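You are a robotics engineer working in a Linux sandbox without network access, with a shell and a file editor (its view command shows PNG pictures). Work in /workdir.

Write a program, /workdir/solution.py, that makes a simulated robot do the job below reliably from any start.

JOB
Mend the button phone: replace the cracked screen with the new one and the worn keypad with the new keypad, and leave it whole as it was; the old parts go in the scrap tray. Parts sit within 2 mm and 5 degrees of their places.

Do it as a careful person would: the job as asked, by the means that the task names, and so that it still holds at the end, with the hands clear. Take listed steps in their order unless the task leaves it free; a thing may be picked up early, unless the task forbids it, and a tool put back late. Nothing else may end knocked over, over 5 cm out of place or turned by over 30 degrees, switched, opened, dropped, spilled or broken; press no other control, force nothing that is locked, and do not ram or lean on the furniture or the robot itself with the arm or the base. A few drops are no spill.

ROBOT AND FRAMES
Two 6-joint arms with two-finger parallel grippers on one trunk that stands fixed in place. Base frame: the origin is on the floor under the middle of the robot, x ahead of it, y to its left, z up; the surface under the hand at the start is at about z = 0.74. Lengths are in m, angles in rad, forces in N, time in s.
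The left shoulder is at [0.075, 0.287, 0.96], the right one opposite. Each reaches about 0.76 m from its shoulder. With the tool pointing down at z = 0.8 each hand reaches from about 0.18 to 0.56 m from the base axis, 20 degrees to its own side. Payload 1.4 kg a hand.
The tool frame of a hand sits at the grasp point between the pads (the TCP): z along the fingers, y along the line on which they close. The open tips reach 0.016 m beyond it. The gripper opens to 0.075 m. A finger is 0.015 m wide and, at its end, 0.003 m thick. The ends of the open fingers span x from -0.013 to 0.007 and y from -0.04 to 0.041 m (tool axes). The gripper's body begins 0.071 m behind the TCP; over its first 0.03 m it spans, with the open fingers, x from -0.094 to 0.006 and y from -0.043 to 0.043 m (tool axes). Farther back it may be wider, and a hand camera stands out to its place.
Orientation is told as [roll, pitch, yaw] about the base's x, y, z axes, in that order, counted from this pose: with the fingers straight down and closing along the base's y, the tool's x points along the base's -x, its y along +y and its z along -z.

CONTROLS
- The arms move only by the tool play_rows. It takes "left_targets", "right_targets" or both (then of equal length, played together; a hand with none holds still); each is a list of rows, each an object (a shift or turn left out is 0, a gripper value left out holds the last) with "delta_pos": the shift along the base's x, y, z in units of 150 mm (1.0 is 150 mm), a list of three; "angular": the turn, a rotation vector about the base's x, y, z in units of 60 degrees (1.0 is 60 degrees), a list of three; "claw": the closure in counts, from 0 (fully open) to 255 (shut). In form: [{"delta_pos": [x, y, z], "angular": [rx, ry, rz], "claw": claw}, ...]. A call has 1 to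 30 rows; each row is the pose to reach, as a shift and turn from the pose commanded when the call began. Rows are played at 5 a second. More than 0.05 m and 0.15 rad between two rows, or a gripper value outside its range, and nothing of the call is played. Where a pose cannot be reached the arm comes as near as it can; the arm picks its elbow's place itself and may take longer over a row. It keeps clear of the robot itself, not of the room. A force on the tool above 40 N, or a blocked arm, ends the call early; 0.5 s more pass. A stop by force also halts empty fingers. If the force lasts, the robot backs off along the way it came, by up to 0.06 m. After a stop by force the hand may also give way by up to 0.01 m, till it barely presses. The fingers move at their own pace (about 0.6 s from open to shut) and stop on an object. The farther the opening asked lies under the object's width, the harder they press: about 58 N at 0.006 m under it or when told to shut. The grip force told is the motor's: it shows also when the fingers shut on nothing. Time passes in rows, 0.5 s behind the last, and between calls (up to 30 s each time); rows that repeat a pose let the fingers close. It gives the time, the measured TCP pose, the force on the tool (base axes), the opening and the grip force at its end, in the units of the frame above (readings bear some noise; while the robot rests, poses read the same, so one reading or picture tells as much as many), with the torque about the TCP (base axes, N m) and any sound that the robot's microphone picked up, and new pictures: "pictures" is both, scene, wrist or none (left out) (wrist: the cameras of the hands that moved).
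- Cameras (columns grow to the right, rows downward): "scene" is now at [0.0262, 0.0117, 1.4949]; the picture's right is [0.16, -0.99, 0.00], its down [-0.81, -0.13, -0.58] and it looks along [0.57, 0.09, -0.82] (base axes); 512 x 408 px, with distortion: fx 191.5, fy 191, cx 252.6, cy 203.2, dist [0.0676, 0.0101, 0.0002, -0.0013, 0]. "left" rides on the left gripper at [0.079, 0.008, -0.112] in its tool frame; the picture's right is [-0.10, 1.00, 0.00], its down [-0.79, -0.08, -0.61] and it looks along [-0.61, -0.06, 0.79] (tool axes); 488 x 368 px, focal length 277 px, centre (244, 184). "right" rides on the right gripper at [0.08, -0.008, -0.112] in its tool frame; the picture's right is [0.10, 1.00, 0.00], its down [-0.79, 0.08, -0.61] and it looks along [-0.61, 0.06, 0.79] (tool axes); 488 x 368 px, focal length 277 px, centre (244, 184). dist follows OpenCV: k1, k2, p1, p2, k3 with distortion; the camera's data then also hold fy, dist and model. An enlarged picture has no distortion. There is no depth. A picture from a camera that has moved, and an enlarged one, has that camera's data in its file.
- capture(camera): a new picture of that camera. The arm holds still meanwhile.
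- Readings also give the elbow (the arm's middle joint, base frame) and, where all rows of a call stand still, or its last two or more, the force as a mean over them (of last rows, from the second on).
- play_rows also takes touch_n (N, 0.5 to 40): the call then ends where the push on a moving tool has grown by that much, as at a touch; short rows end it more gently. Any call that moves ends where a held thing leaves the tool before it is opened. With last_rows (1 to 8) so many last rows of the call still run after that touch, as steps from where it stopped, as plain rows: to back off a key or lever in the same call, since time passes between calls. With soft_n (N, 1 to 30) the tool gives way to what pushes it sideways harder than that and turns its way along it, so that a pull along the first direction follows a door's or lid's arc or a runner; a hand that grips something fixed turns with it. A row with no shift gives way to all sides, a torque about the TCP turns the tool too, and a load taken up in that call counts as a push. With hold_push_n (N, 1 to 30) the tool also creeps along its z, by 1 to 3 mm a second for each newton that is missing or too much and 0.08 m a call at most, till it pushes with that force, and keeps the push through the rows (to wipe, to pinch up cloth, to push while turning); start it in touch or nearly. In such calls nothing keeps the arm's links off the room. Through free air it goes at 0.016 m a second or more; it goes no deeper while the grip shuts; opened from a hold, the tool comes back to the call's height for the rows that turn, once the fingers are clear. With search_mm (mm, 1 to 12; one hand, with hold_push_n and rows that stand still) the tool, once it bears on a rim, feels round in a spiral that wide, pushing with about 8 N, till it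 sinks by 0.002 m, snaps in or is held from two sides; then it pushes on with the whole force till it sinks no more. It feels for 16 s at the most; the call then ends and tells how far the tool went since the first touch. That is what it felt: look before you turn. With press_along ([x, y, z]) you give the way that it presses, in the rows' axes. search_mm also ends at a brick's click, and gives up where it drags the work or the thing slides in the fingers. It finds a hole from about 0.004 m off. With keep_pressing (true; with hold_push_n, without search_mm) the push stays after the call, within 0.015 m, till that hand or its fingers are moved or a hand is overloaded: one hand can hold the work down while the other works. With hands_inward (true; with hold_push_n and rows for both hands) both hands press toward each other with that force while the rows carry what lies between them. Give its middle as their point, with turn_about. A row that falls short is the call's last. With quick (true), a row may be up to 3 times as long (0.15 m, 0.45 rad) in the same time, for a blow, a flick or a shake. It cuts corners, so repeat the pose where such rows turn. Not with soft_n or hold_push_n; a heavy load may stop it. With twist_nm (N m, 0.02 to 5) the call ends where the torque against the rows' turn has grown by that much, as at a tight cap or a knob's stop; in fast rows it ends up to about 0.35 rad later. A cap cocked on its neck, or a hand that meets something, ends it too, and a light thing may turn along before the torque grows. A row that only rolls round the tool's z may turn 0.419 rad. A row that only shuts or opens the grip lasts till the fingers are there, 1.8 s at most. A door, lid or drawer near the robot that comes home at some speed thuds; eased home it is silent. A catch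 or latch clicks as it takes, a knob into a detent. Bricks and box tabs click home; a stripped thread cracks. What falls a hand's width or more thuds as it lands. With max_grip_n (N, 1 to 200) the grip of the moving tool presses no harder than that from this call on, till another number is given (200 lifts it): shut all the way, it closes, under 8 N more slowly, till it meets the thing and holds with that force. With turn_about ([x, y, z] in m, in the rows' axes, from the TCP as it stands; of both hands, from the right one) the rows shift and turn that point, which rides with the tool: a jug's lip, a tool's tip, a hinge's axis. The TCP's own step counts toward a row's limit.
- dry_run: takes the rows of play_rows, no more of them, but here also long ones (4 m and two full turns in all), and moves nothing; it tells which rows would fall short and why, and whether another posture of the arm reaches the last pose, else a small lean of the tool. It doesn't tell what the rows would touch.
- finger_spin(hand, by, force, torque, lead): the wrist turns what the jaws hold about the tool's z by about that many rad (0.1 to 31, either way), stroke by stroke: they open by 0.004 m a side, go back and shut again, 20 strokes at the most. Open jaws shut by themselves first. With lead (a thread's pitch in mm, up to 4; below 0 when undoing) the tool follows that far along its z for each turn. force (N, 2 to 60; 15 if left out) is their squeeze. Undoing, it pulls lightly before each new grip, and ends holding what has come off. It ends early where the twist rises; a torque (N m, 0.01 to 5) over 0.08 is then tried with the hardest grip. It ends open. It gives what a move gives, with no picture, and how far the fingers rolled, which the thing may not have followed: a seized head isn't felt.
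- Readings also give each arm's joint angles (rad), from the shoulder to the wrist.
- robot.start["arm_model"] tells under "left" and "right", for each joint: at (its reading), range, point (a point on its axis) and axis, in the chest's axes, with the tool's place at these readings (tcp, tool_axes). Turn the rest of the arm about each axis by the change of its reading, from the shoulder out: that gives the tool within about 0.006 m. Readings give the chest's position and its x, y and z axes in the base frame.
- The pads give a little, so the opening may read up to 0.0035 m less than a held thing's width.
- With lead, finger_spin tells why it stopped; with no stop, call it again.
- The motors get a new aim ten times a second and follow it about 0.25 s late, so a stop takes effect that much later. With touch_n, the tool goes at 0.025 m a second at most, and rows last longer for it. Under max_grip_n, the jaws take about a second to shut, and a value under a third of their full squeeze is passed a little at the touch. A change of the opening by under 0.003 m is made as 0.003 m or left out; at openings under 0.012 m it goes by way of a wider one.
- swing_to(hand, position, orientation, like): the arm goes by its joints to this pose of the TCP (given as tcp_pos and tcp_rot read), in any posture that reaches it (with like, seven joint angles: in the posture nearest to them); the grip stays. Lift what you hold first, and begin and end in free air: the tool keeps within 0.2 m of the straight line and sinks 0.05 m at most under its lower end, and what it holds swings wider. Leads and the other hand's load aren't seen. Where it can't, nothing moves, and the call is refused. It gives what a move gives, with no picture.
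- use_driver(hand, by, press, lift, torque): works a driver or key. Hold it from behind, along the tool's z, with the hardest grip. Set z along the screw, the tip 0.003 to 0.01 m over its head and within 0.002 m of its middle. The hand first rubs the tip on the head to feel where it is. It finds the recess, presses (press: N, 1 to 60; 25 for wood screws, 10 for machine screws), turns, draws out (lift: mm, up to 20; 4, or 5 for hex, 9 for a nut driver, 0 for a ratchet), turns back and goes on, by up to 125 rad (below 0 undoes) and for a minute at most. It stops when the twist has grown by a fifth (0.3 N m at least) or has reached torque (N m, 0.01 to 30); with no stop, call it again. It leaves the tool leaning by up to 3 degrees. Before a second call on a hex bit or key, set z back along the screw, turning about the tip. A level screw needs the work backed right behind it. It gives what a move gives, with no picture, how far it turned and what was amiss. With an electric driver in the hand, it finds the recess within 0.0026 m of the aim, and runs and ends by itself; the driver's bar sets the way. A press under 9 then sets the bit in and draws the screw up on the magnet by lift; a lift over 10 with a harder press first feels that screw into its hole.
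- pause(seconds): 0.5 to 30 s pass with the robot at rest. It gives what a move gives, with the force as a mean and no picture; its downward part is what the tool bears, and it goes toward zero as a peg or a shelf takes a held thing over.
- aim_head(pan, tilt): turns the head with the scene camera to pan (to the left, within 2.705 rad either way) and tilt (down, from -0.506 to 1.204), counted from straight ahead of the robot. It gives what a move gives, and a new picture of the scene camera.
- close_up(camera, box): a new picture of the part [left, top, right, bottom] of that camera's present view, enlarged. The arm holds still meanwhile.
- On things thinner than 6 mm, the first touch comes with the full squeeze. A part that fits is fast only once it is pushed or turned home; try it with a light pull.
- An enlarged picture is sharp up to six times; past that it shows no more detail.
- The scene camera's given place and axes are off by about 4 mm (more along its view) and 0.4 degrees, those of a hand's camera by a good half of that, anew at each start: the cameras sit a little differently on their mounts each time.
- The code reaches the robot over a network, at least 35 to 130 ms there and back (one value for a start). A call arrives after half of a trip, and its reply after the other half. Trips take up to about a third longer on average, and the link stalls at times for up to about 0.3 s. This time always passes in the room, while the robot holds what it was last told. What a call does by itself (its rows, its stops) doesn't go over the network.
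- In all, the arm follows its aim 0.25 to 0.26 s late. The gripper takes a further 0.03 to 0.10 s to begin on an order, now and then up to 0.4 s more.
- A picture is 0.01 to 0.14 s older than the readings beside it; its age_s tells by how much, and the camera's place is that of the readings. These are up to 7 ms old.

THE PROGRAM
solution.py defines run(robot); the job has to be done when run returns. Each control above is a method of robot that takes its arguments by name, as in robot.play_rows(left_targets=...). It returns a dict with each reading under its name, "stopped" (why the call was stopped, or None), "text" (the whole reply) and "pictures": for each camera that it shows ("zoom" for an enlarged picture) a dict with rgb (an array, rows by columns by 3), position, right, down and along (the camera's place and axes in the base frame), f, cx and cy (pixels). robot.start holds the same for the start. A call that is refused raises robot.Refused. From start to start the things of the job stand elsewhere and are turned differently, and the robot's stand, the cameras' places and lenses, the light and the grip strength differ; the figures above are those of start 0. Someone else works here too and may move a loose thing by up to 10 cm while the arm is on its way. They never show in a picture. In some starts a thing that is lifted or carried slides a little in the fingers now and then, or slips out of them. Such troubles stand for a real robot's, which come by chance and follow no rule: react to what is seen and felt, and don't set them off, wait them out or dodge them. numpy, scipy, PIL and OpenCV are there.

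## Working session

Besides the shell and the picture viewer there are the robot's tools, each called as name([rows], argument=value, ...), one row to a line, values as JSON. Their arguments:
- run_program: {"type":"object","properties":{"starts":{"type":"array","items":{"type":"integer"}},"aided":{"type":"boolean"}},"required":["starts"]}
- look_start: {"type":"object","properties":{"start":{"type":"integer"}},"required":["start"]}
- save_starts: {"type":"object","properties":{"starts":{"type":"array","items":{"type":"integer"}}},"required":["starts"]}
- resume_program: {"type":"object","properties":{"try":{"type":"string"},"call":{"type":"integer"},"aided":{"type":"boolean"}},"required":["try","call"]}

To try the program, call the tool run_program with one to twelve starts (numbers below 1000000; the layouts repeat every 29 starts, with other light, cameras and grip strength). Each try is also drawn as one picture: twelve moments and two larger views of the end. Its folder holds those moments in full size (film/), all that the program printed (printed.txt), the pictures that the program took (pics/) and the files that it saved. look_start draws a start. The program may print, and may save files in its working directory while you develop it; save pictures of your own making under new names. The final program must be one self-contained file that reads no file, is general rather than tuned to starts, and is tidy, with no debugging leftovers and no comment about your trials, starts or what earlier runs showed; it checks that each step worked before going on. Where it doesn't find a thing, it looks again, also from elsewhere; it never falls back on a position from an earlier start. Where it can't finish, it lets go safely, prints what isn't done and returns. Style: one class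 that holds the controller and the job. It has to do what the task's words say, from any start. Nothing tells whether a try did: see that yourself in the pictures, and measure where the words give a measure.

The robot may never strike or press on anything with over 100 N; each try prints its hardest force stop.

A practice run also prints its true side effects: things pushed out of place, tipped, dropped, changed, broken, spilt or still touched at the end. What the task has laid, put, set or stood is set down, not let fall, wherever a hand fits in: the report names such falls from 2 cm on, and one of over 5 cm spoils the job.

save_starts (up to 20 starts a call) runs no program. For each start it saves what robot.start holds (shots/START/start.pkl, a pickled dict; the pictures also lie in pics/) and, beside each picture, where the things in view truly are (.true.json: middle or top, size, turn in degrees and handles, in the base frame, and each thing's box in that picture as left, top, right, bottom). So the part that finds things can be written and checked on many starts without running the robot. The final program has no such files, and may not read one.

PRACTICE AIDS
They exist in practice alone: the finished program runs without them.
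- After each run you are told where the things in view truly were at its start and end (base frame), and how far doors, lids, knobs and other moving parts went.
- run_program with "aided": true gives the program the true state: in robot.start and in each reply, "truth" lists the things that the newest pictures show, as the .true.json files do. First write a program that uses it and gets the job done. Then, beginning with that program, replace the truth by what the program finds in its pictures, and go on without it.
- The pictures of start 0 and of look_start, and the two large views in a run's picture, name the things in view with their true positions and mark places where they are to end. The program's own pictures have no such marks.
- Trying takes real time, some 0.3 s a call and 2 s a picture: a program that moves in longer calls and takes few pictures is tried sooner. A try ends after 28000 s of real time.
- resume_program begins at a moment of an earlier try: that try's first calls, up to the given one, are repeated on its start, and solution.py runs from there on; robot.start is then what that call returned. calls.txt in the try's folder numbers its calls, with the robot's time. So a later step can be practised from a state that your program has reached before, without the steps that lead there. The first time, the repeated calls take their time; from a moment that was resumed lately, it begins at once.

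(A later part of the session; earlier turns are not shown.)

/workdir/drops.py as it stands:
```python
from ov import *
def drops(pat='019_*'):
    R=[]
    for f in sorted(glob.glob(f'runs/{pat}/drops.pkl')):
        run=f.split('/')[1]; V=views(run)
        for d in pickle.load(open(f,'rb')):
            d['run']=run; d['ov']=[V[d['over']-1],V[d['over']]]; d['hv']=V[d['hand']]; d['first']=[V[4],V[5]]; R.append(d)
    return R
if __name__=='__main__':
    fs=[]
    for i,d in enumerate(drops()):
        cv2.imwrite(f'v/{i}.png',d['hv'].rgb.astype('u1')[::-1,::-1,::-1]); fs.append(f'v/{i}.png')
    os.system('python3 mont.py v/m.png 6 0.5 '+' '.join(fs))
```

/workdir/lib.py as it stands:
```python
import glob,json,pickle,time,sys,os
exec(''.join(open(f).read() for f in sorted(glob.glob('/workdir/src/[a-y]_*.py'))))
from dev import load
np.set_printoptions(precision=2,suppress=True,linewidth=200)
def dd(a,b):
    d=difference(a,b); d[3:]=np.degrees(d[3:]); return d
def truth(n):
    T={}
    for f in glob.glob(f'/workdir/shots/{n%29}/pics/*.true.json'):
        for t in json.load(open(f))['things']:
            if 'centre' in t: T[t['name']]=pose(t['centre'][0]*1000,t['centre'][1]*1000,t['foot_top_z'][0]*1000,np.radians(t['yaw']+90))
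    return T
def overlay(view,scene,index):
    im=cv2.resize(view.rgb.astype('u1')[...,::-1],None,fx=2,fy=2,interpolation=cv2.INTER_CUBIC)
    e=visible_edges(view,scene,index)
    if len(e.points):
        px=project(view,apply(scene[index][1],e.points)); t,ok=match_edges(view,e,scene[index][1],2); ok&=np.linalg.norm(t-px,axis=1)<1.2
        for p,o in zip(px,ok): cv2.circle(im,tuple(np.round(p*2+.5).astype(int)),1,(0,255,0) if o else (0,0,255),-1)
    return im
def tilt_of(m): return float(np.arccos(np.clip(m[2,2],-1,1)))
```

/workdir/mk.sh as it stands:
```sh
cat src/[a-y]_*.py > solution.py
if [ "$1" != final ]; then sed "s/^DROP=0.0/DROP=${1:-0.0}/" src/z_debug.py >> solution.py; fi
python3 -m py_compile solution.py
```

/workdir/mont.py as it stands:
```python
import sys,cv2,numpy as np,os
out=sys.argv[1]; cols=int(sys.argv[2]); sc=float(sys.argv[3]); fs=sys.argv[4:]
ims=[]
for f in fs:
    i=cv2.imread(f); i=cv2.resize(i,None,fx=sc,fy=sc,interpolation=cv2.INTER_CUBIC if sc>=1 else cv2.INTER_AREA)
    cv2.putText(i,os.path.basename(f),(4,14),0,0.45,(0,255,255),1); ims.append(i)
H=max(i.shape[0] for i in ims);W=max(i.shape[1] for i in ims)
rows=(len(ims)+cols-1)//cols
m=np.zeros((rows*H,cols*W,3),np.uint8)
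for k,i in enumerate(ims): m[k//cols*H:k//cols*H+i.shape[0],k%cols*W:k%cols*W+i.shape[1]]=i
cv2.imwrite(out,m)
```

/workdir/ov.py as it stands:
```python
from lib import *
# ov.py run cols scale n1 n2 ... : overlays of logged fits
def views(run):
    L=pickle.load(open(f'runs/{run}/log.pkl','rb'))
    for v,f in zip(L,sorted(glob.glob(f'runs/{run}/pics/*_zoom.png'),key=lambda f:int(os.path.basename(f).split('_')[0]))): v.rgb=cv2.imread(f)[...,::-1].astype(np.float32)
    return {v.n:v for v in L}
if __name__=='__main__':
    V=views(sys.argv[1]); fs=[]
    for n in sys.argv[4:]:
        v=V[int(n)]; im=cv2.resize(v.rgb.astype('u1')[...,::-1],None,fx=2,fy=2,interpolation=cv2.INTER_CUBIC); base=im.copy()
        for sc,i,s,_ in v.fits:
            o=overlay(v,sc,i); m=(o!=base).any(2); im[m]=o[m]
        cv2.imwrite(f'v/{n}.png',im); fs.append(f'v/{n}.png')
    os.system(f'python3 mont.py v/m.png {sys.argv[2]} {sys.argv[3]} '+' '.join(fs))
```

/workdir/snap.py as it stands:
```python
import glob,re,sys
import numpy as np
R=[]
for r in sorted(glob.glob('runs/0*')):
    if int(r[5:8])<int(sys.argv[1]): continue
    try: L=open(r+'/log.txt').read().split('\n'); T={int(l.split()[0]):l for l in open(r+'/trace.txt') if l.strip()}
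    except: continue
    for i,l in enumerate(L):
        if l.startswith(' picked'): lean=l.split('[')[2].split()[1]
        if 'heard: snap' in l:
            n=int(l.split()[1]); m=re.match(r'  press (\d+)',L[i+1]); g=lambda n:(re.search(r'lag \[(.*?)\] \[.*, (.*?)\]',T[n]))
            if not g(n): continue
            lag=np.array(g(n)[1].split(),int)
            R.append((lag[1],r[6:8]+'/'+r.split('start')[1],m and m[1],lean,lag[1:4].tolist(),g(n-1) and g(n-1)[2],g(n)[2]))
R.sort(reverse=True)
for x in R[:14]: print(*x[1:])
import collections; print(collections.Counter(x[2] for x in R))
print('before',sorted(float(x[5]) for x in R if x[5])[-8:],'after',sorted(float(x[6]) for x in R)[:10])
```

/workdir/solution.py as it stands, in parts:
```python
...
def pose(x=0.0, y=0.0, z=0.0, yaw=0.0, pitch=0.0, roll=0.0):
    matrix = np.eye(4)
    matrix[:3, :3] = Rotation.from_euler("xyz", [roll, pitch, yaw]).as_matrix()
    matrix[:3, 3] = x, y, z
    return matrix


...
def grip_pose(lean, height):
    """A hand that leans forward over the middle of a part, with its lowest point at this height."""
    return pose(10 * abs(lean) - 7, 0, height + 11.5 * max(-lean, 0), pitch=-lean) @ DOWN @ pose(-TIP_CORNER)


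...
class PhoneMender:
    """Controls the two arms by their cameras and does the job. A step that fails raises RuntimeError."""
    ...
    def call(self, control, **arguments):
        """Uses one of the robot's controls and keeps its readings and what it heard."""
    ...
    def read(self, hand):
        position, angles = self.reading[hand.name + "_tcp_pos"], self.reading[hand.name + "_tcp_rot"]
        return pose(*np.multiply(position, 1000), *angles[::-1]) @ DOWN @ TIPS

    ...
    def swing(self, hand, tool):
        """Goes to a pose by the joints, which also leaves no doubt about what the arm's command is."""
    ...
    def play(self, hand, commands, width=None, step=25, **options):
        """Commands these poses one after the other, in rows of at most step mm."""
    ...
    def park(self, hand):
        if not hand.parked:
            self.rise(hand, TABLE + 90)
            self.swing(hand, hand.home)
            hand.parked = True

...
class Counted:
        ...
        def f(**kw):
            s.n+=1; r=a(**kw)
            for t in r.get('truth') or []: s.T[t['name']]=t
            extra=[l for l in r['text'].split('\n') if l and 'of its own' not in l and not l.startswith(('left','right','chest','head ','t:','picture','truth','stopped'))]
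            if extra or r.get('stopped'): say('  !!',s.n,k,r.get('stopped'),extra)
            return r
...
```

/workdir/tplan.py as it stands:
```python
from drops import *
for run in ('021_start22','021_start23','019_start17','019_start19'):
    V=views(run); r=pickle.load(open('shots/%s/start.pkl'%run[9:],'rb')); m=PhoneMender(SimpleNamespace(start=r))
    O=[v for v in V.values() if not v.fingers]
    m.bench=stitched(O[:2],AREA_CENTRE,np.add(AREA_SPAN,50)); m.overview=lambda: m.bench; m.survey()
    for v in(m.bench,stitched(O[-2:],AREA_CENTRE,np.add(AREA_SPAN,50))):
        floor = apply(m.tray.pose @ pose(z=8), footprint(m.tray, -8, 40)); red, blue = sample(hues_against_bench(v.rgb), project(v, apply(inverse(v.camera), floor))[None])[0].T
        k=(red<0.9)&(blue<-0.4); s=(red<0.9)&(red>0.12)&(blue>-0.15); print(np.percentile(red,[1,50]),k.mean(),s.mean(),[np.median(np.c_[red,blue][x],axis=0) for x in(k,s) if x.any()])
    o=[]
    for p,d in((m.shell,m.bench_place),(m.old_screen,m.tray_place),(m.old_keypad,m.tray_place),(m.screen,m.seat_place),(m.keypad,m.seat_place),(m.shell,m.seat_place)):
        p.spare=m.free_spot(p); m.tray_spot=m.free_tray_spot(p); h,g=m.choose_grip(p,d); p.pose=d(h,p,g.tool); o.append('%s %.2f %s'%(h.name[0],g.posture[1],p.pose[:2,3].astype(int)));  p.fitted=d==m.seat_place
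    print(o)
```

```bash
cd /workdir; bash mk.sh; timeout 500 python3 tplan.py | tail -5; cat res.py; cat audit.py | head -30
```

```text
[0.43 1.49] 0.16 0.0 [array([ 0.44, -0.52], dtype=float32)]
['r 0.24 [333  57]', 'l 0.54 [505 165]', 'l 0.36 [437 164]', 'r 0.36 [494 -32]', 'r 0.18 [442 -33]', 'r 0.24 [468 -33]']
[1.27 1.54] 0.0 0.0 []
[0.45 1.53] 0.07375 0.0 [array([ 0.5 , -0.65], dtype=float32)]
['r 0.24 [336  57]', 'l 0.54 [511 166]', 'l 0.36 [443 167]', 'r 0.36 [496 -32]', 'r 0.18 [444 -32]', 'r 0.24 [470 -32]']
import sys,glob,os
for r in sorted(glob.glob('runs/%s_*'%sys.argv[1]),key=lambda r:int(r.split('start')[1])):
    if os.path.exists(r+'/log.txt'):
        L=open(r+'/log.txt').read().split('\n')
        print(r[5:],'inserts',[sum('insert '+n in l for l in L) for n in('new screen','new keypad','front shell')],'searches',sum('spot o' in l and 'scrap tray' in l for l in L))
import glob,re,sys,collections
import numpy as np
D=collections.defaultdict(list)
for r in sorted(glob.glob('runs/0*')):
    if not int(sys.argv[1])<=int(r[5:8])<=int(sys.argv[-1]): continue
    try: L=open(r+'/log.txt').read().split('\n')
    except: continue
    t=r[6:8]+'/'+r.split('start')[1]; seen=set()
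    for i,l in enumerate(L):
        m=re.match(r'  sight (\d+) ([a-z ]+) ([\d. ]+) \[(.*)\]',l)
        if m:
            sc=list(map(float,m[3].split())); D['sight '+m[2]].append((sc[0] if m[2]=='phone' else max(sc),t+':'+m[1]))
            if m[2]!='phone' and len(sc)==2: D['halfturn margin '+m[2]].append((round(sc[0]-sc[1],2),t+':'+m[1]))
        m=re.match(r'  spot (o?)(\d+) ([a-z ]+) True \[(.*?)\]',l)
        if m and (m[3] not in('worn keypad','cracked screen')): D['spot %s %s'%(m[1],m[3])].append((max(map(float,m[4].split(','))),t+':'+m[2]))
        m=re.match(r' MISFIT (\d+) sits (.*?) \[(.*?)\]',l)
        if m and 'sight' in L[i-1] and m[2] in L[i-1]:
            for k,x in zip(('across','up','top'),m[3].split()): D['-sits %s'%k].append((-float(x),t+':'+m[1]))
        m=re.match(r' calib \w+ (\S+)',l)
        if m: D['calib'].append((float(m[1]),t))
    f=[(max(abs(float(x)) for x in re.search(r'\[([^\[]*,.*?)\]',l)[1].split(',')),l.split()[0]+l.split()[2]) for l in open(r+'/trace.txt') if ',' in l and not re.search('pull_off|press',l)]
    D['-force'].append((-max(f)[0],t+':'+max(f)[1]))
for k in sorted(D): v=sorted(D[k]); print(k,len(v),'med',v[len(v)//2][0],' '.join('%.2f@%s'%x for x in v[:3]))
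```

run_program(starts=[97,100,101,102,103,104,105,106,107,108])

```text
start 97: the program ran to its end; ended at 500 s after 402 calls; force stops 0; side effects: none; picture: runs/036_start97/film.png
truly, at the start (base frame, m): new screen middle [0.484, -0.174, 0.756], turned -99.0 degrees; new keypad middle [0.401, -0.161, 0.757], turned -99.0 degrees; front shell middle [0.52, 0.02, 0.77], turned -90.0 degrees; cracked screen middle [0.546, 0.02, 0.769], turned -90.0 degrees; worn keypad middle [0.494, 0.02, 0.77], turned -90.0 degrees; mend scrap top [0.525, 0.22, 0.744], turned -90.0 degrees; small parts mat middle [0.443, -0.168, 0.746], turned -99.0 degrees; scrap tray middle [0.525, 0.22, 0.752], turned -90.0 degrees; press plate middle [0.495, -0.392, 0.756], turned -90.0 degrees; thumb nut middle [0.597, -0.32, 0.747], turned 0.0 degrees; thumb nut middle [0.597, -0.375, 0.747], turned 0.0 degrees
truly, at the end (base frame, m): new screen middle [0.546, 0.02, 0.769], turned -90.0 degrees; new keypad middle [0.494, 0.02, 0.77], turned -90.0 degrees; front shell middle [0.52, 0.02, 0.77], turned -90.0 degrees; cracked screen middle [0.565, 0.225, 0.747], turned -100.0 degrees; worn keypad middle [0.495, 0.226, 0.748], turned -100.0 degrees; mend scrap top [0.526, 0.225, 0.744], turned -91.0 degrees; press plate middle [0.495, -0.392, 0.756], turned -90.0 degrees; small parts mat middle [0.443, -0.168, 0.746], turned -99.0 degrees; press base middle [0.495, -0.6, 0.767], turned -90.0 degrees; scrap tray middle [0.526, 0.225, 0.752], turned -91.0 degrees; thumb nut middle [0.597, -0.375, 0.747], turned 0.0 degrees; thumb nut middle [0.597, -0.43, 0.747], turned 0.0 degrees; thumb nut middle [0.597, -0.32, 0.747], turned 0.0 degrees; thumb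 nut middle [0.597, -0.485, 0.747], turned 0.0 degrees
113 the fingers missed the cracked screen; 402 The phone is mended.

start 100: the program ran to its end; ended at 348 s after 286 calls; force stops 0; side effects: none; picture: runs/036_start100/film.png
truly, at the start (base frame, m): new screen middle [0.509, -0.174, 0.756], turned -104.0 degrees; new keypad middle [0.427, -0.154, 0.757], turned -104.0 degrees; front shell middle [0.47, -0.03, 0.77], turned -90.0 degrees; cracked screen middle [0.496, -0.03, 0.769], turned -90.0 degrees; worn keypad middle [0.444, -0.03, 0.77], turned -90.0 degrees; mend scrap top [0.475, 0.17, 0.744], turned -90.0 degrees; small parts mat middle [0.468, -0.164, 0.746], turned -104.0 degrees; scrap tray middle [0.475, 0.17, 0.752], turned -90.0 degrees; thumb nut middle [0.547, -0.37, 0.747], turned 0.0 degrees; press plate middle [0.445, -0.442, 0.756], turned -90.0 degrees; leaflet middle [0.702, -0.084, 0.873], turned -83.0 degrees; thumb nut middle [0.547, -0.425, 0.747], turned 0.0 degrees
truly, at the end (base frame, m): new screen middle [0.496, -0.03, 0.769], turned -90.0 degrees; new keypad middle [0.444, -0.03, 0.77], turned -90.0 degrees; front shell middle [0.47, -0.03, 0.77], turned -90.0 degrees; cracked screen middle [0.514, 0.163, 0.747], turned -107.0 degrees; worn keypad middle [0.446, 0.165, 0.748], turned -110.0 degrees; mend scrap top [0.474, 0.165, 0.744], turned -91.0 degrees; press plate middle [0.445, -0.442, 0.756], turned -90.0 degrees; thumb nut middle [0.547, -0.425, 0.747], turned 0.0 degrees; thumb nut middle [0.547, -0.37, 0.747], turned 0.0 degrees; thumb nut middle [0.547, -0.48, 0.747], turned 0.0 degrees; press base middle [0.445, -0.65, 0.767], turned -90.0 degrees; thumb nut middle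 [0.547, -0.535, 0.747], turned 0.0 degrees; small parts mat middle [0.468, -0.164, 0.746], turned -104.0 degrees; scrap tray middle [0.474, 0.165, 0.752], turned -91.0 degrees
286 The phone is mended.

start 101: the program ran to its end; ended at 454 s after 366 calls; force stops 0; side effects: none; picture: runs/036_start101/film.png
truly, at the start (base frame, m): new screen middle [0.433, -0.118, 0.756], turned -73.0 degrees; new keypad middle [0.353, -0.143, 0.757], turned -73.0 degrees; front shell middle [0.52, 0.02, 0.77], turned -90.0 degrees; cracked screen middle [0.546, 0.02, 0.769], turned -90.0 degrees; worn keypad middle [0.494, 0.02, 0.77], turned -90.0 degrees; mend scrap top [0.525, 0.22, 0.744], turned -90.0 degrees; small parts mat middle [0.393, -0.13, 0.746], turned -73.0 degrees; scrap tray middle [0.525, 0.22, 0.752], turned -90.0 degrees; press plate middle [0.495, -0.392, 0.756], turned -90.0 degrees; thumb nut middle [0.597, -0.32, 0.747], turned 0.0 degrees; thumb nut middle [0.597, -0.375, 0.747], turned 0.0 degrees
truly, at the end (base frame, m): new screen middle [0.546, 0.02, 0.769], turned -90.0 degrees; new keypad middle [0.494, 0.02, 0.77], turned -90.0 degrees; front shell middle [0.52, 0.02, 0.77], turned -90.0 degrees; cracked screen middle [0.566, 0.22, 0.747], turned -98.0 degrees; worn keypad middle [0.498, 0.22, 0.748], turned -99.0 degrees; mend scrap top [0.525, 0.22, 0.744], turned -90.0 degrees; press plate middle [0.495, -0.392, 0.756], turned -90.0 degrees; small parts mat middle [0.393, -0.13, 0.746], turned -73.0 degrees; press base middle [0.495, -0.6, 0.767], turned -90.0 degrees; scrap tray middle [0.525, 0.22, 0.752], turned -90.0 degrees; thumb nut middle [0.597, -0.375, 0.747], turned 0.0 degrees; thumb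 nut middle [0.597, -0.43, 0.747], turned 0.0 degrees; thumb nut middle [0.597, -0.32, 0.747], turned 0.0 degrees; thumb nut middle [0.597, -0.485, 0.747], turned 0.0 degrees
366 The phone is mended.

start 102: the program ran to its end; ended at 353 s after 311 calls; force stops 0; side effects: none; picture: runs/036_start102/film.png
truly, at the start (base frame, m): new screen middle [0.56, -0.237, 0.756], turned -90.0 degrees; new keypad middle [0.476, -0.237, 0.757], turned -90.0 degrees; front shell middle [0.47, -0.13, 0.77], turned -90.0 degrees; cracked screen middle [0.496, -0.13, 0.769], turned -90.0 degrees; worn keypad middle [0.444, -0.13, 0.77], turned -90.0 degrees; mend scrap top [0.475, 0.07, 0.744], turned -90.0 degrees; scrap tray middle [0.475, 0.07, 0.752], turned -90.0 degrees; small parts mat middle [0.518, -0.237, 0.746], turned -90.0 degrees; press plate middle [0.445, -0.542, 0.756], turned -90.0 degrees; thumb nut middle [0.547, -0.525, 0.747], turned 0.0 degrees
truly, at the end (base frame, m): new screen middle [0.496, -0.13, 0.769], turned -90.0 degrees; new keypad middle [0.444, -0.13, 0.77], turned -90.0 degrees; front shell middle [0.47, -0.13, 0.77], turned -90.0 degrees; cracked screen middle [0.511, 0.073, 0.747], turned -50.0 degrees; worn keypad middle [0.445, 0.076, 0.748], turned -45.0 degrees; mend scrap top [0.475, 0.07, 0.744], turned -90.0 degrees; press plate middle [0.445, -0.542, 0.756], turned -90.0 degrees; thumb nut middle [0.547, -0.47, 0.747], turned 0.0 degrees; small parts mat middle [0.518, -0.237, 0.746], turned -90.0 degrees; thumb nut middle [0.547, -0.525, 0.747], turned 0.0 degrees; thumb nut middle [0.547, -0.58, 0.747], turned 0.0 degrees; scrap tray middle [0.475, 0.07, 0.752], turned -90.0 degrees
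311 The phone is mended.

start 103: the program ran to its end; ended at 326 s after 261 calls; force stops 0; side effects: none; picture: runs/036_start103/film.png
truly, at the start (base frame, m): new screen middle [0.431, -0.254, 0.756], turned -100.0 degrees; new keypad middle [0.348, -0.24, 0.757], turned -100.0 degrees; front shell middle [0.47, -0.13, 0.77], turned -90.0 degrees; cracked screen middle [0.496, -0.13, 0.769], turned -90.0 degrees; worn keypad middle [0.444, -0.13, 0.77], turned -90.0 degrees; mend scrap top [0.475, 0.07, 0.744], turned -90.0 degrees; small parts mat middle [0.39, -0.247, 0.746], turned -100.0 degrees; scrap tray middle [0.475, 0.07, 0.752], turned -90.0 degrees; thumb nut middle [0.547, -0.47, 0.747], turned 0.0 degrees; press plate middle [0.445, -0.542, 0.756], turned -90.0 degrees
truly, at the end (base frame, m): new screen middle [0.496, -0.13, 0.769], turned -90.0 degrees; new keypad middle [0.444, -0.13, 0.77], turned -90.0 degrees; front shell middle [0.47, -0.13, 0.77], turned -90.0 degrees; cracked screen middle [0.516, 0.074, 0.747], turned -51.0 degrees; worn keypad middle [0.447, 0.074, 0.748], turned -46.0 degrees; mend scrap top [0.475, 0.07, 0.744], turned -90.0 degrees; small parts mat middle [0.39, -0.247, 0.746], turned -100.0 degrees; press plate middle [0.445, -0.542, 0.756], turned -90.0 degrees; thumb nut middle [0.547, -0.47, 0.747], turned 0.0 degrees; thumb nut middle [0.547, -0.525, 0.747], turned 0.0 degrees; thumb nut middle [0.547, -0.58, 0.747], turned 0.0 degrees; press base middle [0.445, -0.75, 0.767], turned -90.0 degrees
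261 The phone is mended.

start 104: the program ran to its end; ended at 493 s after 369 calls; force stops 0; side effects: none; picture: runs/036_start104/film.png
truly, at the start (base frame, m): new screen middle [0.491, -0.167, 0.756], turned -60.0 degrees; new keypad middle [0.419, -0.209, 0.757], turned -60.0 degrees; front shell middle [0.47, -0.03, 0.77], turned -90.0 degrees; cracked screen middle [0.496, -0.03, 0.769], turned -90.0 degrees; worn keypad middle [0.444, -0.03, 0.77], turned -90.0 degrees; mend scrap top [0.475, 0.17, 0.744], turned -90.0 degrees; scrap tray middle [0.475, 0.17, 0.752], turned -90.0 degrees; small parts mat middle [0.455, -0.188, 0.746], turned -60.0 degrees; press plate middle [0.445, -0.442, 0.756], turned -90.0 degrees; thumb nut middle [0.547, -0.37, 0.747], turned 0.0 degrees; thumb nut middle [0.547, -0.425, 0.747], turned 0.0 degrees
truly, at the end (base frame, m): new screen middle [0.496, -0.03, 0.769], turned -90.0 degrees; new keypad middle [0.444, -0.03, 0.77], turned -90.0 degrees; front shell middle [0.47, -0.03, 0.77], turned -90.0 degrees; cracked screen middle [0.512, 0.169, 0.747], turned -107.0 degrees; worn keypad middle [0.443, 0.17, 0.748], turned -110.0 degrees; mend scrap top [0.476, 0.17, 0.744], turned -90.0 degrees; press plate middle [0.445, -0.442, 0.756], turned -90.0 degrees; thumb nut middle [0.547, -0.37, 0.747], turned 0.0 degrees; thumb nut middle [0.547, -0.425, 0.747], turned 0.0 degrees; small parts mat middle [0.455, -0.188, 0.746], turned -60.0 degrees; thumb nut middle [0.547, -0.48, 0.747], turned 0.0 degrees; press base middle [0.445, -0.65, 0.767], turned -90.0 degrees; thumb nut middle [0.547, -0.535, 0.747], turned 0.0 degrees; scrap tray middle [0.476, 0.17, 0.752], turned -90.0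 degrees
369 The phone is mended.

start 105: the program ran to its end; ended at 375 s after 301 calls; force stops 0; side effects: none; picture: runs/036_start105/film.png
truly, at the start (base frame, m): new screen middle [0.622, -0.319, 0.756], turned -99.0 degrees; new keypad middle [0.539, -0.306, 0.757], turned -99.0 degrees; front shell middle [0.52, -0.13, 0.77], turned -90.0 degrees; cracked screen middle [0.546, -0.13, 0.769], turned -90.0 degrees; worn keypad middle [0.494, -0.13, 0.77], turned -90.0 degrees; mend scrap top [0.525, 0.07, 0.744], turned -90.0 degrees; press plate middle [0.495, -0.542, 0.756], turned -90.0 degrees; scrap tray middle [0.525, 0.07, 0.752], turned -90.0 degrees; press base middle [0.495, -0.75, 0.767], turned -90.0 degrees; thumb nut middle [0.597, -0.525, 0.747], turned 0.0 degrees; thumb nut middle [0.597, -0.47, 0.747], turned 0.0 degrees; thumb nut middle [0.597, -0.58, 0.747], turned 0.0 degrees
truly, at the end (base frame, m): new screen middle [0.546, -0.13, 0.769], turned -90.0 degrees; new keypad middle [0.494, -0.13, 0.77], turned -90.0 degrees; front shell middle [0.52, -0.13, 0.77], turned -90.0 degrees; cracked screen middle [0.562, 0.072, 0.747], turned -53.0 degrees; worn keypad middle [0.496, 0.075, 0.748], turned -49.0 degrees; mend scrap top [0.525, 0.07, 0.744], turned -90.0 degrees; press plate middle [0.495, -0.542, 0.756], turned -90.0 degrees; small parts mat middle [0.581, -0.312, 0.746], turned -99.0 degrees; thumb nut middle [0.597, -0.47, 0.747], turned 0.0 degrees; thumb nut middle [0.597, -0.525, 0.747], turned 0.0 degrees; thumb nut middle [0.597, -0.58, 0.747], turned 0.0 degrees
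301 The phone is mended.

start 106: the program ran to its end; ended at 354 s after 289 calls; force stops 0; side effects: none; picture: runs/036_start106/film.png
truly, at the start (base frame, m): new screen middle [0.429, -0.141, 0.756], turned -104.0 degrees; new keypad middle [0.348, -0.121, 0.757], turned -104.0 degrees; front shell middle [0.47, -0.03, 0.77], turned -90.0 degrees; cracked screen middle [0.496, -0.03, 0.769], turned -90.0 degrees; worn keypad middle [0.444, -0.03, 0.77], turned -90.0 degrees; mend scrap top [0.475, 0.17, 0.744], turned -90.0 degrees; small parts mat middle [0.388, -0.131, 0.746], turned -104.0 degrees; scrap tray middle [0.475, 0.17, 0.752], turned -90.0 degrees; thumb nut middle [0.547, -0.37, 0.747], turned 0.0 degrees; press plate middle [0.445, -0.442, 0.756], turned -90.0 degrees; thumb nut middle [0.547, -0.425, 0.747], turned 0.0 degrees; leaflet middle [0.701, -0.096, 0.873], turned -90.0 degrees; thumb nut middle [0.547, -0.48, 0.747], turned 0.0 degrees
truly, at the end (base frame, m): new screen middle [0.496, -0.03, 0.769], turned -90.0 degrees; new keypad middle [0.444, -0.03, 0.77], turned -90.0 degrees; front shell middle [0.47, -0.03, 0.77], turned -90.0 degrees; cracked screen middle [0.507, 0.157, 0.747], turned -105.0 degrees; worn keypad middle [0.442, 0.17, 0.748], turned -108.0 degrees; mend scrap top [0.475, 0.17, 0.744], turned -90.0 degrees; press plate middle [0.445, -0.442, 0.756], turned -90.0 degrees; thumb nut middle [0.547, -0.37, 0.747], turned 0.0 degrees; thumb nut middle [0.547, -0.425, 0.747], turned 0.0 degrees; thumb nut middle [0.547, -0.48, 0.747], turned 0.0 degrees; small parts mat middle [0.388, -0.131, 0.746], turned -104.0 degrees; press base middle [0.445, -0.65, 0.767], turned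 -90.0 degrees; thumb nut middle [0.547, -0.535, 0.747], turned 0.0 degrees; scrap tray middle [0.475, 0.17, 0.752], turned -90.0 degrees
71 the cracked screen slipped out of the fingers; 289 The phone is mended.

start 107: the program ran to its end; ended at 392 s after 308 calls; force stops 0; side effects: none; picture: runs/036_start107/film.png
truly, at the start (base frame, m): new screen middle [0.606, -0.299, 0.756], turned -86.0 degrees; new keypad middle [0.523, -0.305, 0.757], turned -86.0 degrees; front shell middle [0.52, -0.13, 0.77], turned -90.0 degrees; cracked screen middle [0.546, -0.13, 0.769], turned -90.0 degrees; worn keypad middle [0.494, -0.13, 0.77], turned -90.0 degrees; mend scrap top [0.525, 0.07, 0.744], turned -90.0 degrees; scrap tray middle [0.525, 0.07, 0.752], turned -90.0 degrees; press plate middle [0.495, -0.542, 0.756], turned -90.0 degrees
truly, at the end (base frame, m): new screen middle [0.546, -0.13, 0.769], turned -90.0 degrees; new keypad middle [0.494, -0.13, 0.77], turned -90.0 degrees; front shell middle [0.52, -0.13, 0.77], turned -90.0 degrees; cracked screen middle [0.561, 0.071, 0.747], turned -54.0 degrees; worn keypad middle [0.495, 0.072, 0.748], turned -50.0 degrees; mend scrap top [0.525, 0.07, 0.744], turned -90.0 degrees; press plate middle [0.495, -0.542, 0.756], turned -90.0 degrees; small parts mat middle [0.565, -0.302, 0.746], turned -86.0 degrees; thumb nut middle [0.597, -0.47, 0.747], turned 0.0 degrees; thumb nut middle [0.597, -0.525, 0.747], turned 0.0 degrees; thumb nut middle [0.597, -0.58, 0.747], turned 0.0 degrees
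308 The phone is mended.

start 108: the program ran to its end; ended at 394 s after 317 calls; force stops 0; side effects: none; picture: runs/036_start108/film.png
truly, at the start (base frame, m): new screen middle [0.47, -0.158, 0.756], turned -104.0 degrees; new keypad middle [0.388, -0.138, 0.757], turned -104.0 degrees; front shell middle [0.47, 0.02, 0.77], turned -90.0 degrees; cracked screen middle [0.496, 0.02, 0.769], turned -90.0 degrees; worn keypad middle [0.444, 0.02, 0.77], turned -90.0 degrees; mend scrap top [0.475, 0.22, 0.744], turned -90.0 degrees; small parts mat middle [0.429, -0.148, 0.746], turned -104.0 degrees; press plate middle [0.445, -0.392, 0.756], turned -90.0 degrees; thumb nut middle [0.547, -0.32, 0.747], turned 0.0 degrees; thumb nut middle [0.547, -0.375, 0.747], turned 0.0 degrees; scrap tray middle [0.475, 0.22, 0.752], turned -90.0 degrees; thumb nut middle [0.547, -0.43, 0.747], turned 0.0 degrees; thumb nut middle [0.547, -0.485, 0.747], turned 0.0 degrees
truly, at the end (base frame, m): new screen middle [0.496, 0.02, 0.769], turned -90.0 degrees; new keypad middle [0.444, 0.02, 0.77], turned -90.0 degrees; front shell middle [0.47, 0.02, 0.77], turned -90.0 degrees; cracked screen middle [0.512, 0.219, 0.747], turned -101.0 degrees; worn keypad middle [0.443, 0.221, 0.748], turned -103.0 degrees; mend scrap top [0.475, 0.219, 0.744], turned -90.0 degrees; press plate middle [0.445, -0.392, 0.756], turned -90.0 degrees; press base middle [0.445, -0.6, 0.767], turned -90.0 degrees; thumb nut middle [0.547, -0.375, 0.747], turned 0.0 degrees; thumb nut middle [0.547, -0.43, 0.747], turned 0.0 degrees; scrap tray middle [0.475, 0.219, 0.752], turned -90.0 degrees; thumb nut middle [0.547, -0.32, 0.747], turned 0.0 degrees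; thumb nut middle [0.547, -0.485, 0.747], turned 0.0 degrees; small parts mat middle [0.429, -0.148, 0.746], turned -104.0 degrees
317 The phone is mended.
```

```bash
cd /workdir; python3 res.py 036; python3 audit.py 36; python3 snap.py 36; n=$(grep -n "missed" runs/036_start97/log.txt | head -1 | cut -d: -f1); sed -n "$((n-24)),$((n+12))p" runs/036_start97/log.txt | cut -c1-160
```

```text
036_start97 inserts [1, 1, 1] searches 4
036_start100 inserts [1, 1, 1] searches 3
036_start101 inserts [1, 1, 1] searches 3
036_start102 inserts [2, 1, 1] searches 3
036_start103 inserts [1, 1, 1] searches 3
036_start104 inserts [1, 1, 1] searches 4
036_start105 inserts [1, 1, 1] searches 3
036_start106 inserts [1, 1, 1] searches 4
036_start107 inserts [1, 1, 1] searches 4
036_start108 inserts [1, 1, 1] searches 3
-force 10 med -4.6 -7.10@36/101:51lay_down -6.90@36/108:44lay_down -6.60@36/97:202lay_down
-sits across 30 med -0.5 -0.90@36/97:326 -0.80@36/101:220 -0.80@36/107:245
-sits top 30 med -0.3 -1.10@36/105:169 -0.70@36/107:245 -0.60@36/104:253
-sits up 30 med -0.2 -0.70@36/107:245 -0.60@36/104:253 -0.50@36/97:326
calib 16 med 0.88 0.83@36/106 0.84@36/100 0.85@36/102
halfturn margin cracked screen 10 med 0.16 0.15@36/104:64 0.15@36/106:69 0.16@36/100:71
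halfturn margin front shell 21 med 0.23 0.14@36/97:345 0.15@36/97:61 0.16@36/101:300
halfturn margin new keypad 10 med 0.4 0.34@36/101:235 0.36@36/102:209 0.37@36/105:192
halfturn margin new screen 10 med 0.16 0.15@36/102:135 0.15@36/104:154 0.16@36/101:169
halfturn margin worn keypad 10 med 0.33 0.27@36/102:92 0.32@36/100:101 0.32@36/105:94
sight cracked screen 13 med 0.96 0.86@36/97:130 0.89@36/97:139 0.89@36/97:142
sight front shell 114 med 0.96 0.85@36/97:383 0.86@36/101:308 0.87@36/101:338
sight new keypad 102 med 0.81 0.70@36/97:290 0.73@36/107:211 0.74@36/101:231
sight new screen 117 med 0.98 0.82@36/105:169 0.87@36/107:190 0.90@36/107:181
sight phone 342 med 0.95 0.65@36/97:374 0.67@36/97:397 0.68@36/107:303
sight scrap tray 19 med 0.93 0.82@36/102:96 0.90@36/105:98 0.90@36/108:121
sight worn keypad 15 med 0.95 0.90@36/107:111 0.92@36/102:92 0.93@36/105:94
spot  front shell 23 med 1.69 1.49@36/101:284 1.58@36/101:56 1.61@36/104:43
spot  new keypad 10 med 1.67 1.45@36/108:198 1.47@36/104:207 1.51@36/102:197
spot  new screen 10 med 1.91 1.75@36/105:118 1.82@36/103:110 1.85@36/107:135
spot o front shell 14 med 1.76 1.61@36/105:115 1.69@36/102:112 1.74@36/103:107
spot o new keypad 23 med 1.69 1.63@36/100:122 1.64@36/100:8 1.66@36/107:8
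spot o new screen 23 med 1.88 1.82@36/106:8 1.83@36/103:107 1.83@36/103:8
spot o parts mat 34 med 1.91 1.53@36/105:301 1.68@36/100:8 1.69@36/97:8
spot o phone 10 med 1.71 1.60@36/107:5 1.66@36/100:5 1.66@36/105:5
spot o scrap tray 34 med 1.89 1.59@36/106:289 1.59@36/106:8 1.65@36/106:114
36/97 19 -28.3 [120, 72, 161] 14.2 16.2
36/106 21 -13.6 [120, 71, 71] 17.1 19.8
36/101 19 -27.9 [120, 71, 147] 14.2 17.4
36/105 21 -14.0 [119, 70, 37] 18.9 20.0
36/107 19 -14.8 [110, 57, 40] 14.4 18.3
36/100 19 -14.8 [110, 58, 54] 14.6 17.1
36/108 19 -17.2 [109, 62, 42] 12.5 16.9
36/104 19 -14.1 [104, 70, 61] 13.2 18.1
36/102 19 -10.1 [98, 54, 37] 12.0 17.9
36/103 19 -10.6 [94, 60, 5] 13.7 16.8
Counter({'19': 8, '21': 2})
before [13.2, 13.7, 14.2, 14.2, 14.4, 14.6, 17.1, 18.9] after [16.2, 16.8, 16.9, 17.1, 17.4, 17.9, 18.1, 18.3, 19.8, 20.0]
  settle [-0.2 -1.5  4.3 -0.1 -0.3 -0.0] 8 [ 1.3 -1.4  2.2 -0.2 -1.1  0.1]
  sight 26 phone 0.97 [-0.4 -0.5 -0.5 -0.0 -0.0  0.0]
  settle [ 1.7 -0.8  2.7 -0.2 -1.0  0.1] 8 [-1.1  0.5 -1.1  0.1 -0.6 -0.0]
  sight 35 phone 0.95 [-0.2 -0.4  0.0 -0.0  0.0 -0.1]
  settle [-0.9  0.9 -1.1  0.1 -0.6  0.1] 8 [-2.1  1.3 -2.8 -0.1 -0.3  0.0]
  sight 44 phone 0.94 [ 0.5  0.9  0.0  0.2 -0.0  0.1]
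  settle [-2.6  0.4 -2.8 -0.2 -0.3 -0.0] 8 [-0.0 -0.0 -0.5 -0.1 -1.1 -0.1]
  sight 53 phone 0.94 [-0.8 -1.2  0.2 -0.2  0.0 -0.2]
  !! 58 play_rows None ['heard: pop']
  sight 61 front shell 0.89 0.74 [-0.1  0.0  0.0  0.1  0.1  0.2]
 picked 61 w 48.8 corner [-2.0 -0.0  0.6] [ -0.1 -28.5   0.1]
  press 0 [0.0, 0.5, 0.4] [ 0.3  0.2  0.7  0.0 -0.0  0.1]
  spot 74 front shell True [1.61] [ 0.5  0.5 -0.2 -0.2  0.0  0.1] 
GRIP 74 cracked screen [550.4  18.1 766.0   0.0   0.0   0.3] left [0.0, 0.54, 0.0] z 4.4 open 18 cost 0.6 0s
  sight 78 phone 0.91 [ 0.7  2.3  0.3 -0.3  0.1  0.2]
GRIP 78 cracked screen [550.4  18.1 766.0   0.0   0.0   0.3] left [0.0, 0.54, 0.0] z 4.4 open 18 cost 0.6 0s
  settle [-0.2 -1.3  2.7 -0.0 -0.2 -0.3] 1 [-0.1 -1.8  1.8 -0.1 -0.3 -0.1]
  sight 81 phone 0.82 [-0.2 -1.0  0.6  0.0 -0.0  0.0]
  settle [-1.8  0.8  1.2  0.2  0.3 -0.1] 6 [ 0.1  0.1  0.5 -0.0 -0.4  0.0]
  sight 89 phone 0.88 [-0.1 -0.0 -0.2 -0.0  0.0 -0.1]
  settle [-1.1  0.4  0.4  0.1  0.0 -0.0] 7 [-0.3 -0.1 -0.4  0.2 -0.5 -0.0]
  sight 101 phone 0.88 [-0.5 -1.3  0.0  0.0 -0.1 -0.2]
  settle [-0.5  0.3  0.8 -0.0  0.1 -0.0] 4 [-0.2 -0.4 -0.4 -0.2 -0.1 -0.1]
  sight 110 phone 0.88 [ 0.4  0.3 -0.1 -0.0  0.1 -0.1]
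PRINT 113 Mishap: the fingers missed the cracked screen
  spot o118 scrap tray True [1.83] [-0.0 -0.0  0.0  0.0  0.0  0.0] 
  spot o118 parts mat True [1.93] [ 8.7 -1.2  0.0  0.0  0.0  0.2] 
  spot o118 cracked screen True [1.71] [ 2.0  0.1 -0.2 -0.3  0.3 -0.1] 
  spot o118 new screen True [1.9] [-0.0  0.0  0.0 -0.0  0.0  0.0] 
  spot o118 new keypad True [1.72] [ 0.0  0.0 -0.0  0.2 -0.2  0.1] 
  spot o118 front shell True [1.76] [-1.7 -1.2  3.6  1.2 -0.9 -0.1] 
GRIP 118 cracked screen [552.5  18.2 765.8  -0.3   0.3   0.1] left [3.0, 0.72, 0.0] z 5.3 open 5 cost 2.4 1s
  sight 121 phone 0.74 0.74 0.73 0.51 [ -4.7  -5.5 -10.8   2.9   0.6  -0.6]
  spot 122 cracked screen True [1.52, 1.48, 0.85, 0.84] [-4.8  2.4  3.2 -1.0  0.5  1.2] 
GRIP 122 cracked screen [547.6  20.6 769.1  -1.3   0.9   1.3] left [0.0, 0.54, 0.0] z 4.4 open 18 cost 2.6 1s
  sight 125 phone 0.93 [ 3.8  4.1 10.0 -2.4 -0.8  0.7]
  spot 126 cracked screen True [1.64] [ 1.8 -2.3 -2.5  1.0 -0.3 -0.9] 
```

```bash
cd /workdir; awk '$1>=86 && $1<=114' runs/036_start97/trace.txt | grep -v nudge | cut -c1-140; python3 ov.py 036_start97 3 0.5 89 101 121 >/dev/null; grep -n "GRIP\|picked" runs/036_start104/log.txt | cut -c1-140 | sed -n 10,30p;  grep -n "spot.*False" runs/036_start107/log.txt | cut -c1-140
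```

```text
90 l shut [556.6  18.8 771.8] lag [ 2  1 -5  5  4 -1] [0.7, -0.7, 0.4] w40.0 15.4
91 l shut [555.3  16.8 772.0] lag [-2  2 -6  5  4 -1] [2.0, -0.6, 0.0] w40.0 15.8
92 l grasp [556.3  18.1 771.6] lag [ 0 -1 -3  2  3 -1] [-0.4, 0.5, 0.6] w58.0 0.0
93 l move [553.1  18.6 770.8] lag [ -2  10 -11   5  -3  -1] [-1.5, 2.5, 0.6] w58.0 0.1
102 l shut [554.3  18.6 772.2] lag [ 0  2 -4 -1  0 -4] [1.9, -1.5, 0.4] w40.0 15.6
103 l shut [554.5  19.2 772.2] lag [ 0  2 -3 -1  0 -3] [0.8, -1.2, 0.8] w40.0 16.0
104 l grasp [554.1  18.5 772.0] lag [-1  2 -3 -2 -1 -5] [-1.6, -0.4, 0.3] w58.0 0.0
105 l move [553.6  18.4 771.2] lag [-1 11 -6  1  0 -2] [-1.5, 0.6, 0.4] w58.0 0.1
111 l shut [552.8  18.1 768.3] lag [-1  1  2 -4 -3 -2] [-0.1, 0.7, 0.4] w49.8 15.9
112 l shut [552.8  18.1 768.3] lag [-1  1  2 -4 -3 -2] [0.6, -0.6, 0.8] w49.8 15.9
113 l grasp [552.7  18.1 768.3] lag [-1  1  2 -3 -3 -2] [0.0, -0.1, -0.3] w58.8 0.1
114 l move [552.0  18.8 824.5] lag [  0 -21  -2   2   0  -1] [0.4, -0.7, -0.5] w58.8 0.1
57:GRIP 134 new screen [ 492.7 -172.1  752.9   -0.3   -0.2   30.3] right [0.0, 0.36, 0.0] z 3.4 open 18 cost 0.4 0s
59:GRIP 137 new screen [ 492.3 -174.7  752.7   -1.3   -0.0   30.6] right [0.0, 0.36, 0.0] z 3.4 open 18 cost 0.4 0s
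65: picked 154 w 40.0 corner [-1.9  0.0  1.6] [  0.4 -21.1  -0.0]
96:GRIP 204 new keypad [ 419.5 -214.5  753.1   -0.7   -0.8   30.5] right [0.0, 0.18, 0.0] z 2.3 open 18 cost 0.2 0s
98:GRIP 207 new keypad [ 413.8 -223.1  755.7   -2.6    4.0   29.6] right [0.0, 0.18, 0.0] z 2.3 open 18 cost 0.2 0s
106: picked 223 w 40.0 corner [-5.9  0.0  1.2] [  1.1 -10.4  -0.2]
127:GRIP 253 front shell [339.7  50.7 740.3   0.2  -0.4   0.0] right [0.0, 0.24, 0.0] z 3.3 open 18 cost 0.3 0s
135:GRIP 262 front shell [298.5  92.4 741.2   0.5  -0.5  -0.6] right [0.0, 0.12, 0.0] z 2.5 open 18 cost 0.3 0s
137:GRIP 266 front shell [290.9  98.5 740.9   1.1   0.9  -0.4] left [0.0, 0.06, 0.0] z 2.2 open 18 cost 0.3 1s
144: picked 286 w 49.0 corner [-6.5 -0.1  1.4] [-0.7 -3.6  0.1]
147:GRIP 298 front shell [334.3  57.0 741.1   0.2   0.2   0.1] right [0.0, 0.24, 0.0] z 3.3 open 18 cost 0.3 0s
149:GRIP 303 front shell [330.1  62.7 740.7   1.1   0.7   0.2] right [0.0, 0.24, 0.0] z 3.3 open 18 cost 0.3 0s
157: picked 326 w 48.9 corner [-5.4  0.1  1.6] [  0.9 -14.1   0.1]
33:  spot 85 cracked screen False [0.79, 1.23, 0.0, 0.04]  
53:  spot 127 worn keypad False [0.51, 0.55, 0.04, 0.22]  
58:  spot o132 worn keypad False [0.94, 0.92, 0.0, 0.0]  
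170:  spot o308 worn keypad False [0.7, 0.9, 0.0, 0.0]  
```

View /workdir/v/m.png

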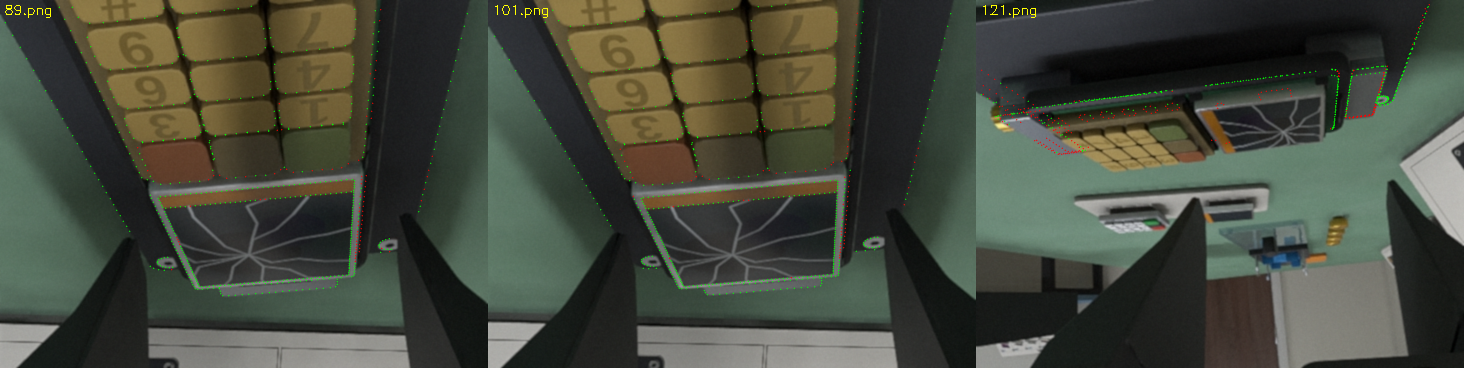

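```bash
cd /workdir; cat src/[a-y]_*.py > solution.py; cat >> solution.py <<'E'

def run(robot):
    np.set_printoptions(precision=1,suppress=True,linewidth=200,floatmode='fixed')
    m=PhoneMender(robot); h=m.hands[0]; m.park(m.hands[1]); out=[]
    m.swing(h,pose(550,20,830)@grip_pose(0.54,0))
    def series(name,f,n=10):
        P=[m.read(h)[:3,3]]; t=m.reading['t']
        for k in range(n): f(k); P.append(m.read(h)[:3,3])
        P=np.array(P); out.append('%s dt %.1f rms step %s\n   %s'%(name,(m.reading['t']-t)/n,np.sqrt((np.diff(P,axis=0)**2).mean(0)),str((P-P[0]).T).replace('\n','\n   ')))
    series('pause',lambda k:m.call('pause',seconds=1))
    series('zero2',lambda k:m.play(h,[h.command]*2))
    series('zero1',lambda k:m.play(h,[h.command]))
    series('zero8',lambda k:m.play(h,[h.command]*8))
    series('clawonly',lambda k:m.call('play_rows',left_targets=[{'claw':40+60*(k%2)}]))
    series('clawonly2',lambda k:m.call('play_rows',left_targets=[{'claw':40+60*(k%2)}]*2,max_grip_n=20))
    series('zero+claw',lambda k:m.play(h,[h.command]*2,width=60-20*(k%2),max_grip_n=20))
    series('swing',lambda k:m.swing(h,h.command))
    series('other',lambda k:m.play(m.hands[1],[m.hands[1].command]*2))
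    series('pause',lambda k:m.call('pause',seconds=1))
    open('log.txt','w').write('\n'.join(out))
E
```

```text
(no output)
```

run_program(starts=[97], aided=true)

```text
start 97: the program ran to its end; ended at 133 s after 102 calls; force stops 0; side effects: none; picture: runs/037_start97/film.png
truly, at the start (base frame, m): new screen middle [0.484, -0.174, 0.756], turned -99.0 degrees; new keypad middle [0.401, -0.161, 0.757], turned -99.0 degrees; front shell middle [0.52, 0.02, 0.77], turned -90.0 degrees; cracked screen middle [0.546, 0.02, 0.769], turned -90.0 degrees; worn keypad middle [0.494, 0.02, 0.77], turned -90.0 degrees; mend scrap top [0.525, 0.22, 0.744], turned -90.0 degrees; small parts mat middle [0.443, -0.168, 0.746], turned -99.0 degrees; scrap tray middle [0.525, 0.22, 0.752], turned -90.0 degrees; press plate middle [0.495, -0.392, 0.756], turned -90.0 degrees; thumb nut middle [0.597, -0.32, 0.747], turned 0.0 degrees; thumb nut middle [0.597, -0.375, 0.747], turned 0.0 degrees
truly, at the end (base frame, m): new screen middle [0.484, -0.174, 0.756], turned -99.0 degrees; new keypad middle [0.401, -0.161, 0.757], turned -99.0 degrees; front shell middle [0.52, 0.02, 0.77], turned -90.0 degrees; cracked screen middle [0.546, 0.02, 0.769], turned -90.0 degrees; worn keypad middle [0.494, 0.02, 0.77], turned -90.0 degrees; mend scrap top [0.525, 0.22, 0.744], turned -90.0 degrees; scrap tray middle [0.525, 0.22, 0.752], turned -90.0 degrees; leaflet middle [0.787, 0.052, 0.873], turned -107.0 degrees; small parts mat middle [0.443, -0.168, 0.746], turned -99.0 degrees; press plate middle [0.495, -0.392, 0.756], turned -90.0 degrees; thumb nut middle [0.597, -0.32, 0.747], turned 0.0 degrees; press base middle [0.495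, -0.6, 0.767], turned -90.0 degrees; thumb nut middle [0.597, -0.375, 0.747], turned 0.0 degrees; thumb nut middle [0.597, -0.43, 0.747], turned 0.0 degrees; thumb nut middle [0.597, -0.485, 0.747], turned 0.0 degrees
```

```bash
cd /workdir; cat runs/037_start97/log.txt; bash mk.sh final
```

```text
pause dt 1.6 rms step [0.1 0.2 0.2]
   [[ 0.0  0.3  0.3  0.3  0.3  0.3  0.3  0.3  0.3  0.5  0.5]
    [ 0.0 -0.5 -0.6 -0.6 -0.7 -0.8 -0.9 -0.9 -1.0 -1.0 -1.0]
    [ 0.0  0.7  0.7  0.6  0.6  0.6  0.6  0.6  0.6  0.7  0.7]]
zero2 dt 1.0 rms step [0.0 0.1 0.0]
   [[ 0.0  0.0  0.0  0.0  0.0  0.0  0.0  0.0  0.0  0.0  0.0]
    [ 0.0 -0.1 -0.1 -0.1 -0.2 -0.2 -0.2 -0.2 -0.3 -0.3 -0.3]
    [ 0.0  0.0  0.0  0.0 -0.1 -0.1 -0.1 -0.1 -0.1 -0.1 -0.1]]
zero1 dt 0.8 rms step [0.0 0.0 0.0]
   [[ 0.0  0.0  0.0  0.0  0.0  0.0  0.1  0.1  0.1  0.1  0.1]
    [ 0.0  0.0 -0.1 -0.1 -0.1 -0.1 -0.1 -0.1 -0.2 -0.2 -0.2]
    [ 0.0  0.0 -0.1 -0.1 -0.1 -0.1 -0.1 -0.1 -0.1 -0.2 -0.2]]
zero8 dt 2.2 rms step [0.1 0.1 0.1]
   [[ 0.0  0.0 -0.3 -0.3 -0.3 -0.3 -0.4 -0.4 -0.4 -0.4 -0.4]
    [ 0.0  0.0 -0.1 -0.1 -0.1 -0.2 -0.2 -0.2 -0.2 -0.3 -0.3]
    [ 0.0  0.0 -0.1 -0.2 -0.2 -0.3 -0.3 -0.4 -0.4 -0.5 -0.5]]
clawonly dt 1.0 rms step [0.3 0.4 0.5]
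   [[ 0.0 -0.3 -0.2 -0.1  0.1  0.2  0.3  0.3  0.4 -0.5 -0.6]
    [ 0.0  0.6  0.5  0.6  0.3  0.5  0.3  0.3  0.1  0.9  0.9]
    [ 0.0 -0.4 -0.2 -0.3 -0.2 -0.3 -0.8 -1.0 -2.2 -2.4 -2.7]]
clawonly2 dt 1.5 rms step [0.2 0.2 0.4]
   [[ 0.0 -0.1  0.1  0.0  0.0  0.1 -0.3 -0.2 -0.4 -0.3 -0.7]
    [ 0.0 -0.2 -0.3 -0.4 -0.2 -0.1 -0.1 -0.0 -0.3 -0.1  0.2]
    [ 0.0  0.1 -0.1 -0.1 -0.2 -0.2 -1.0 -0.9 -0.9 -1.0 -1.7]]
zero+claw dt 1.8 rms step [0.2 0.2 0.4]
   [[ 0.0  0.1  0.4  0.5  0.1  0.2  0.2  0.1 -0.1  0.1  0.2]
    [ 0.0  0.2 -0.1 -0.1 -0.2 -0.1 -0.1 -0.3 -0.2 -0.2 -0.3]
    [ 0.0  0.0  1.3  1.4  0.9  0.9  0.9  0.9  0.9  0.9  1.0]]
swing dt 0.8 rms step [0.0 0.0 0.0]
   [[ 0.0  0.0 -0.1 -0.1 -0.1 -0.1 -0.1 -0.1 -0.1 -0.1 -0.1]
    [ 0.0  0.0  0.0  0.0  0.0  0.0  0.0  0.0  0.0  0.0  0.0]
    [ 0.0  0.0  0.0  0.0 -0.1 -0.1 -0.1 -0.1 -0.1 -0.1 -0.1]]
other dt 1.0 rms step [0.0 0.0 0.0]
   [[ 0.0  0.0  0.0  0.0 -0.1 -0.1 -0.1 -0.1 -0.1 -0.1 -0.1]
    [ 0.0  0.0  0.0  0.0  0.0  0.0  0.0  0.0  0.0  0.0  0.0]
    [ 0.0 -0.1 -0.1 -0.1 -0.1 -0.1 -0.1 -0.2 -0.2 -0.2 -0.2]]
pause dt 1.6 rms step [0.0 0.0 0.0]
   [[ 0.0  0.0  0.0  0.0  0.0 -0.1 -0.1 -0.1 -0.1 -0.1 -0.1]
    [ 0.0  0.1  0.1  0.1  0.1  0.1  0.1  0.1  0.1  0.1  0.1]
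    [ 0.0  0.0  0.0 -0.1 -0.1 -0.1 -0.1 -0.1 -0.2 -0.2 -0.2]]
```

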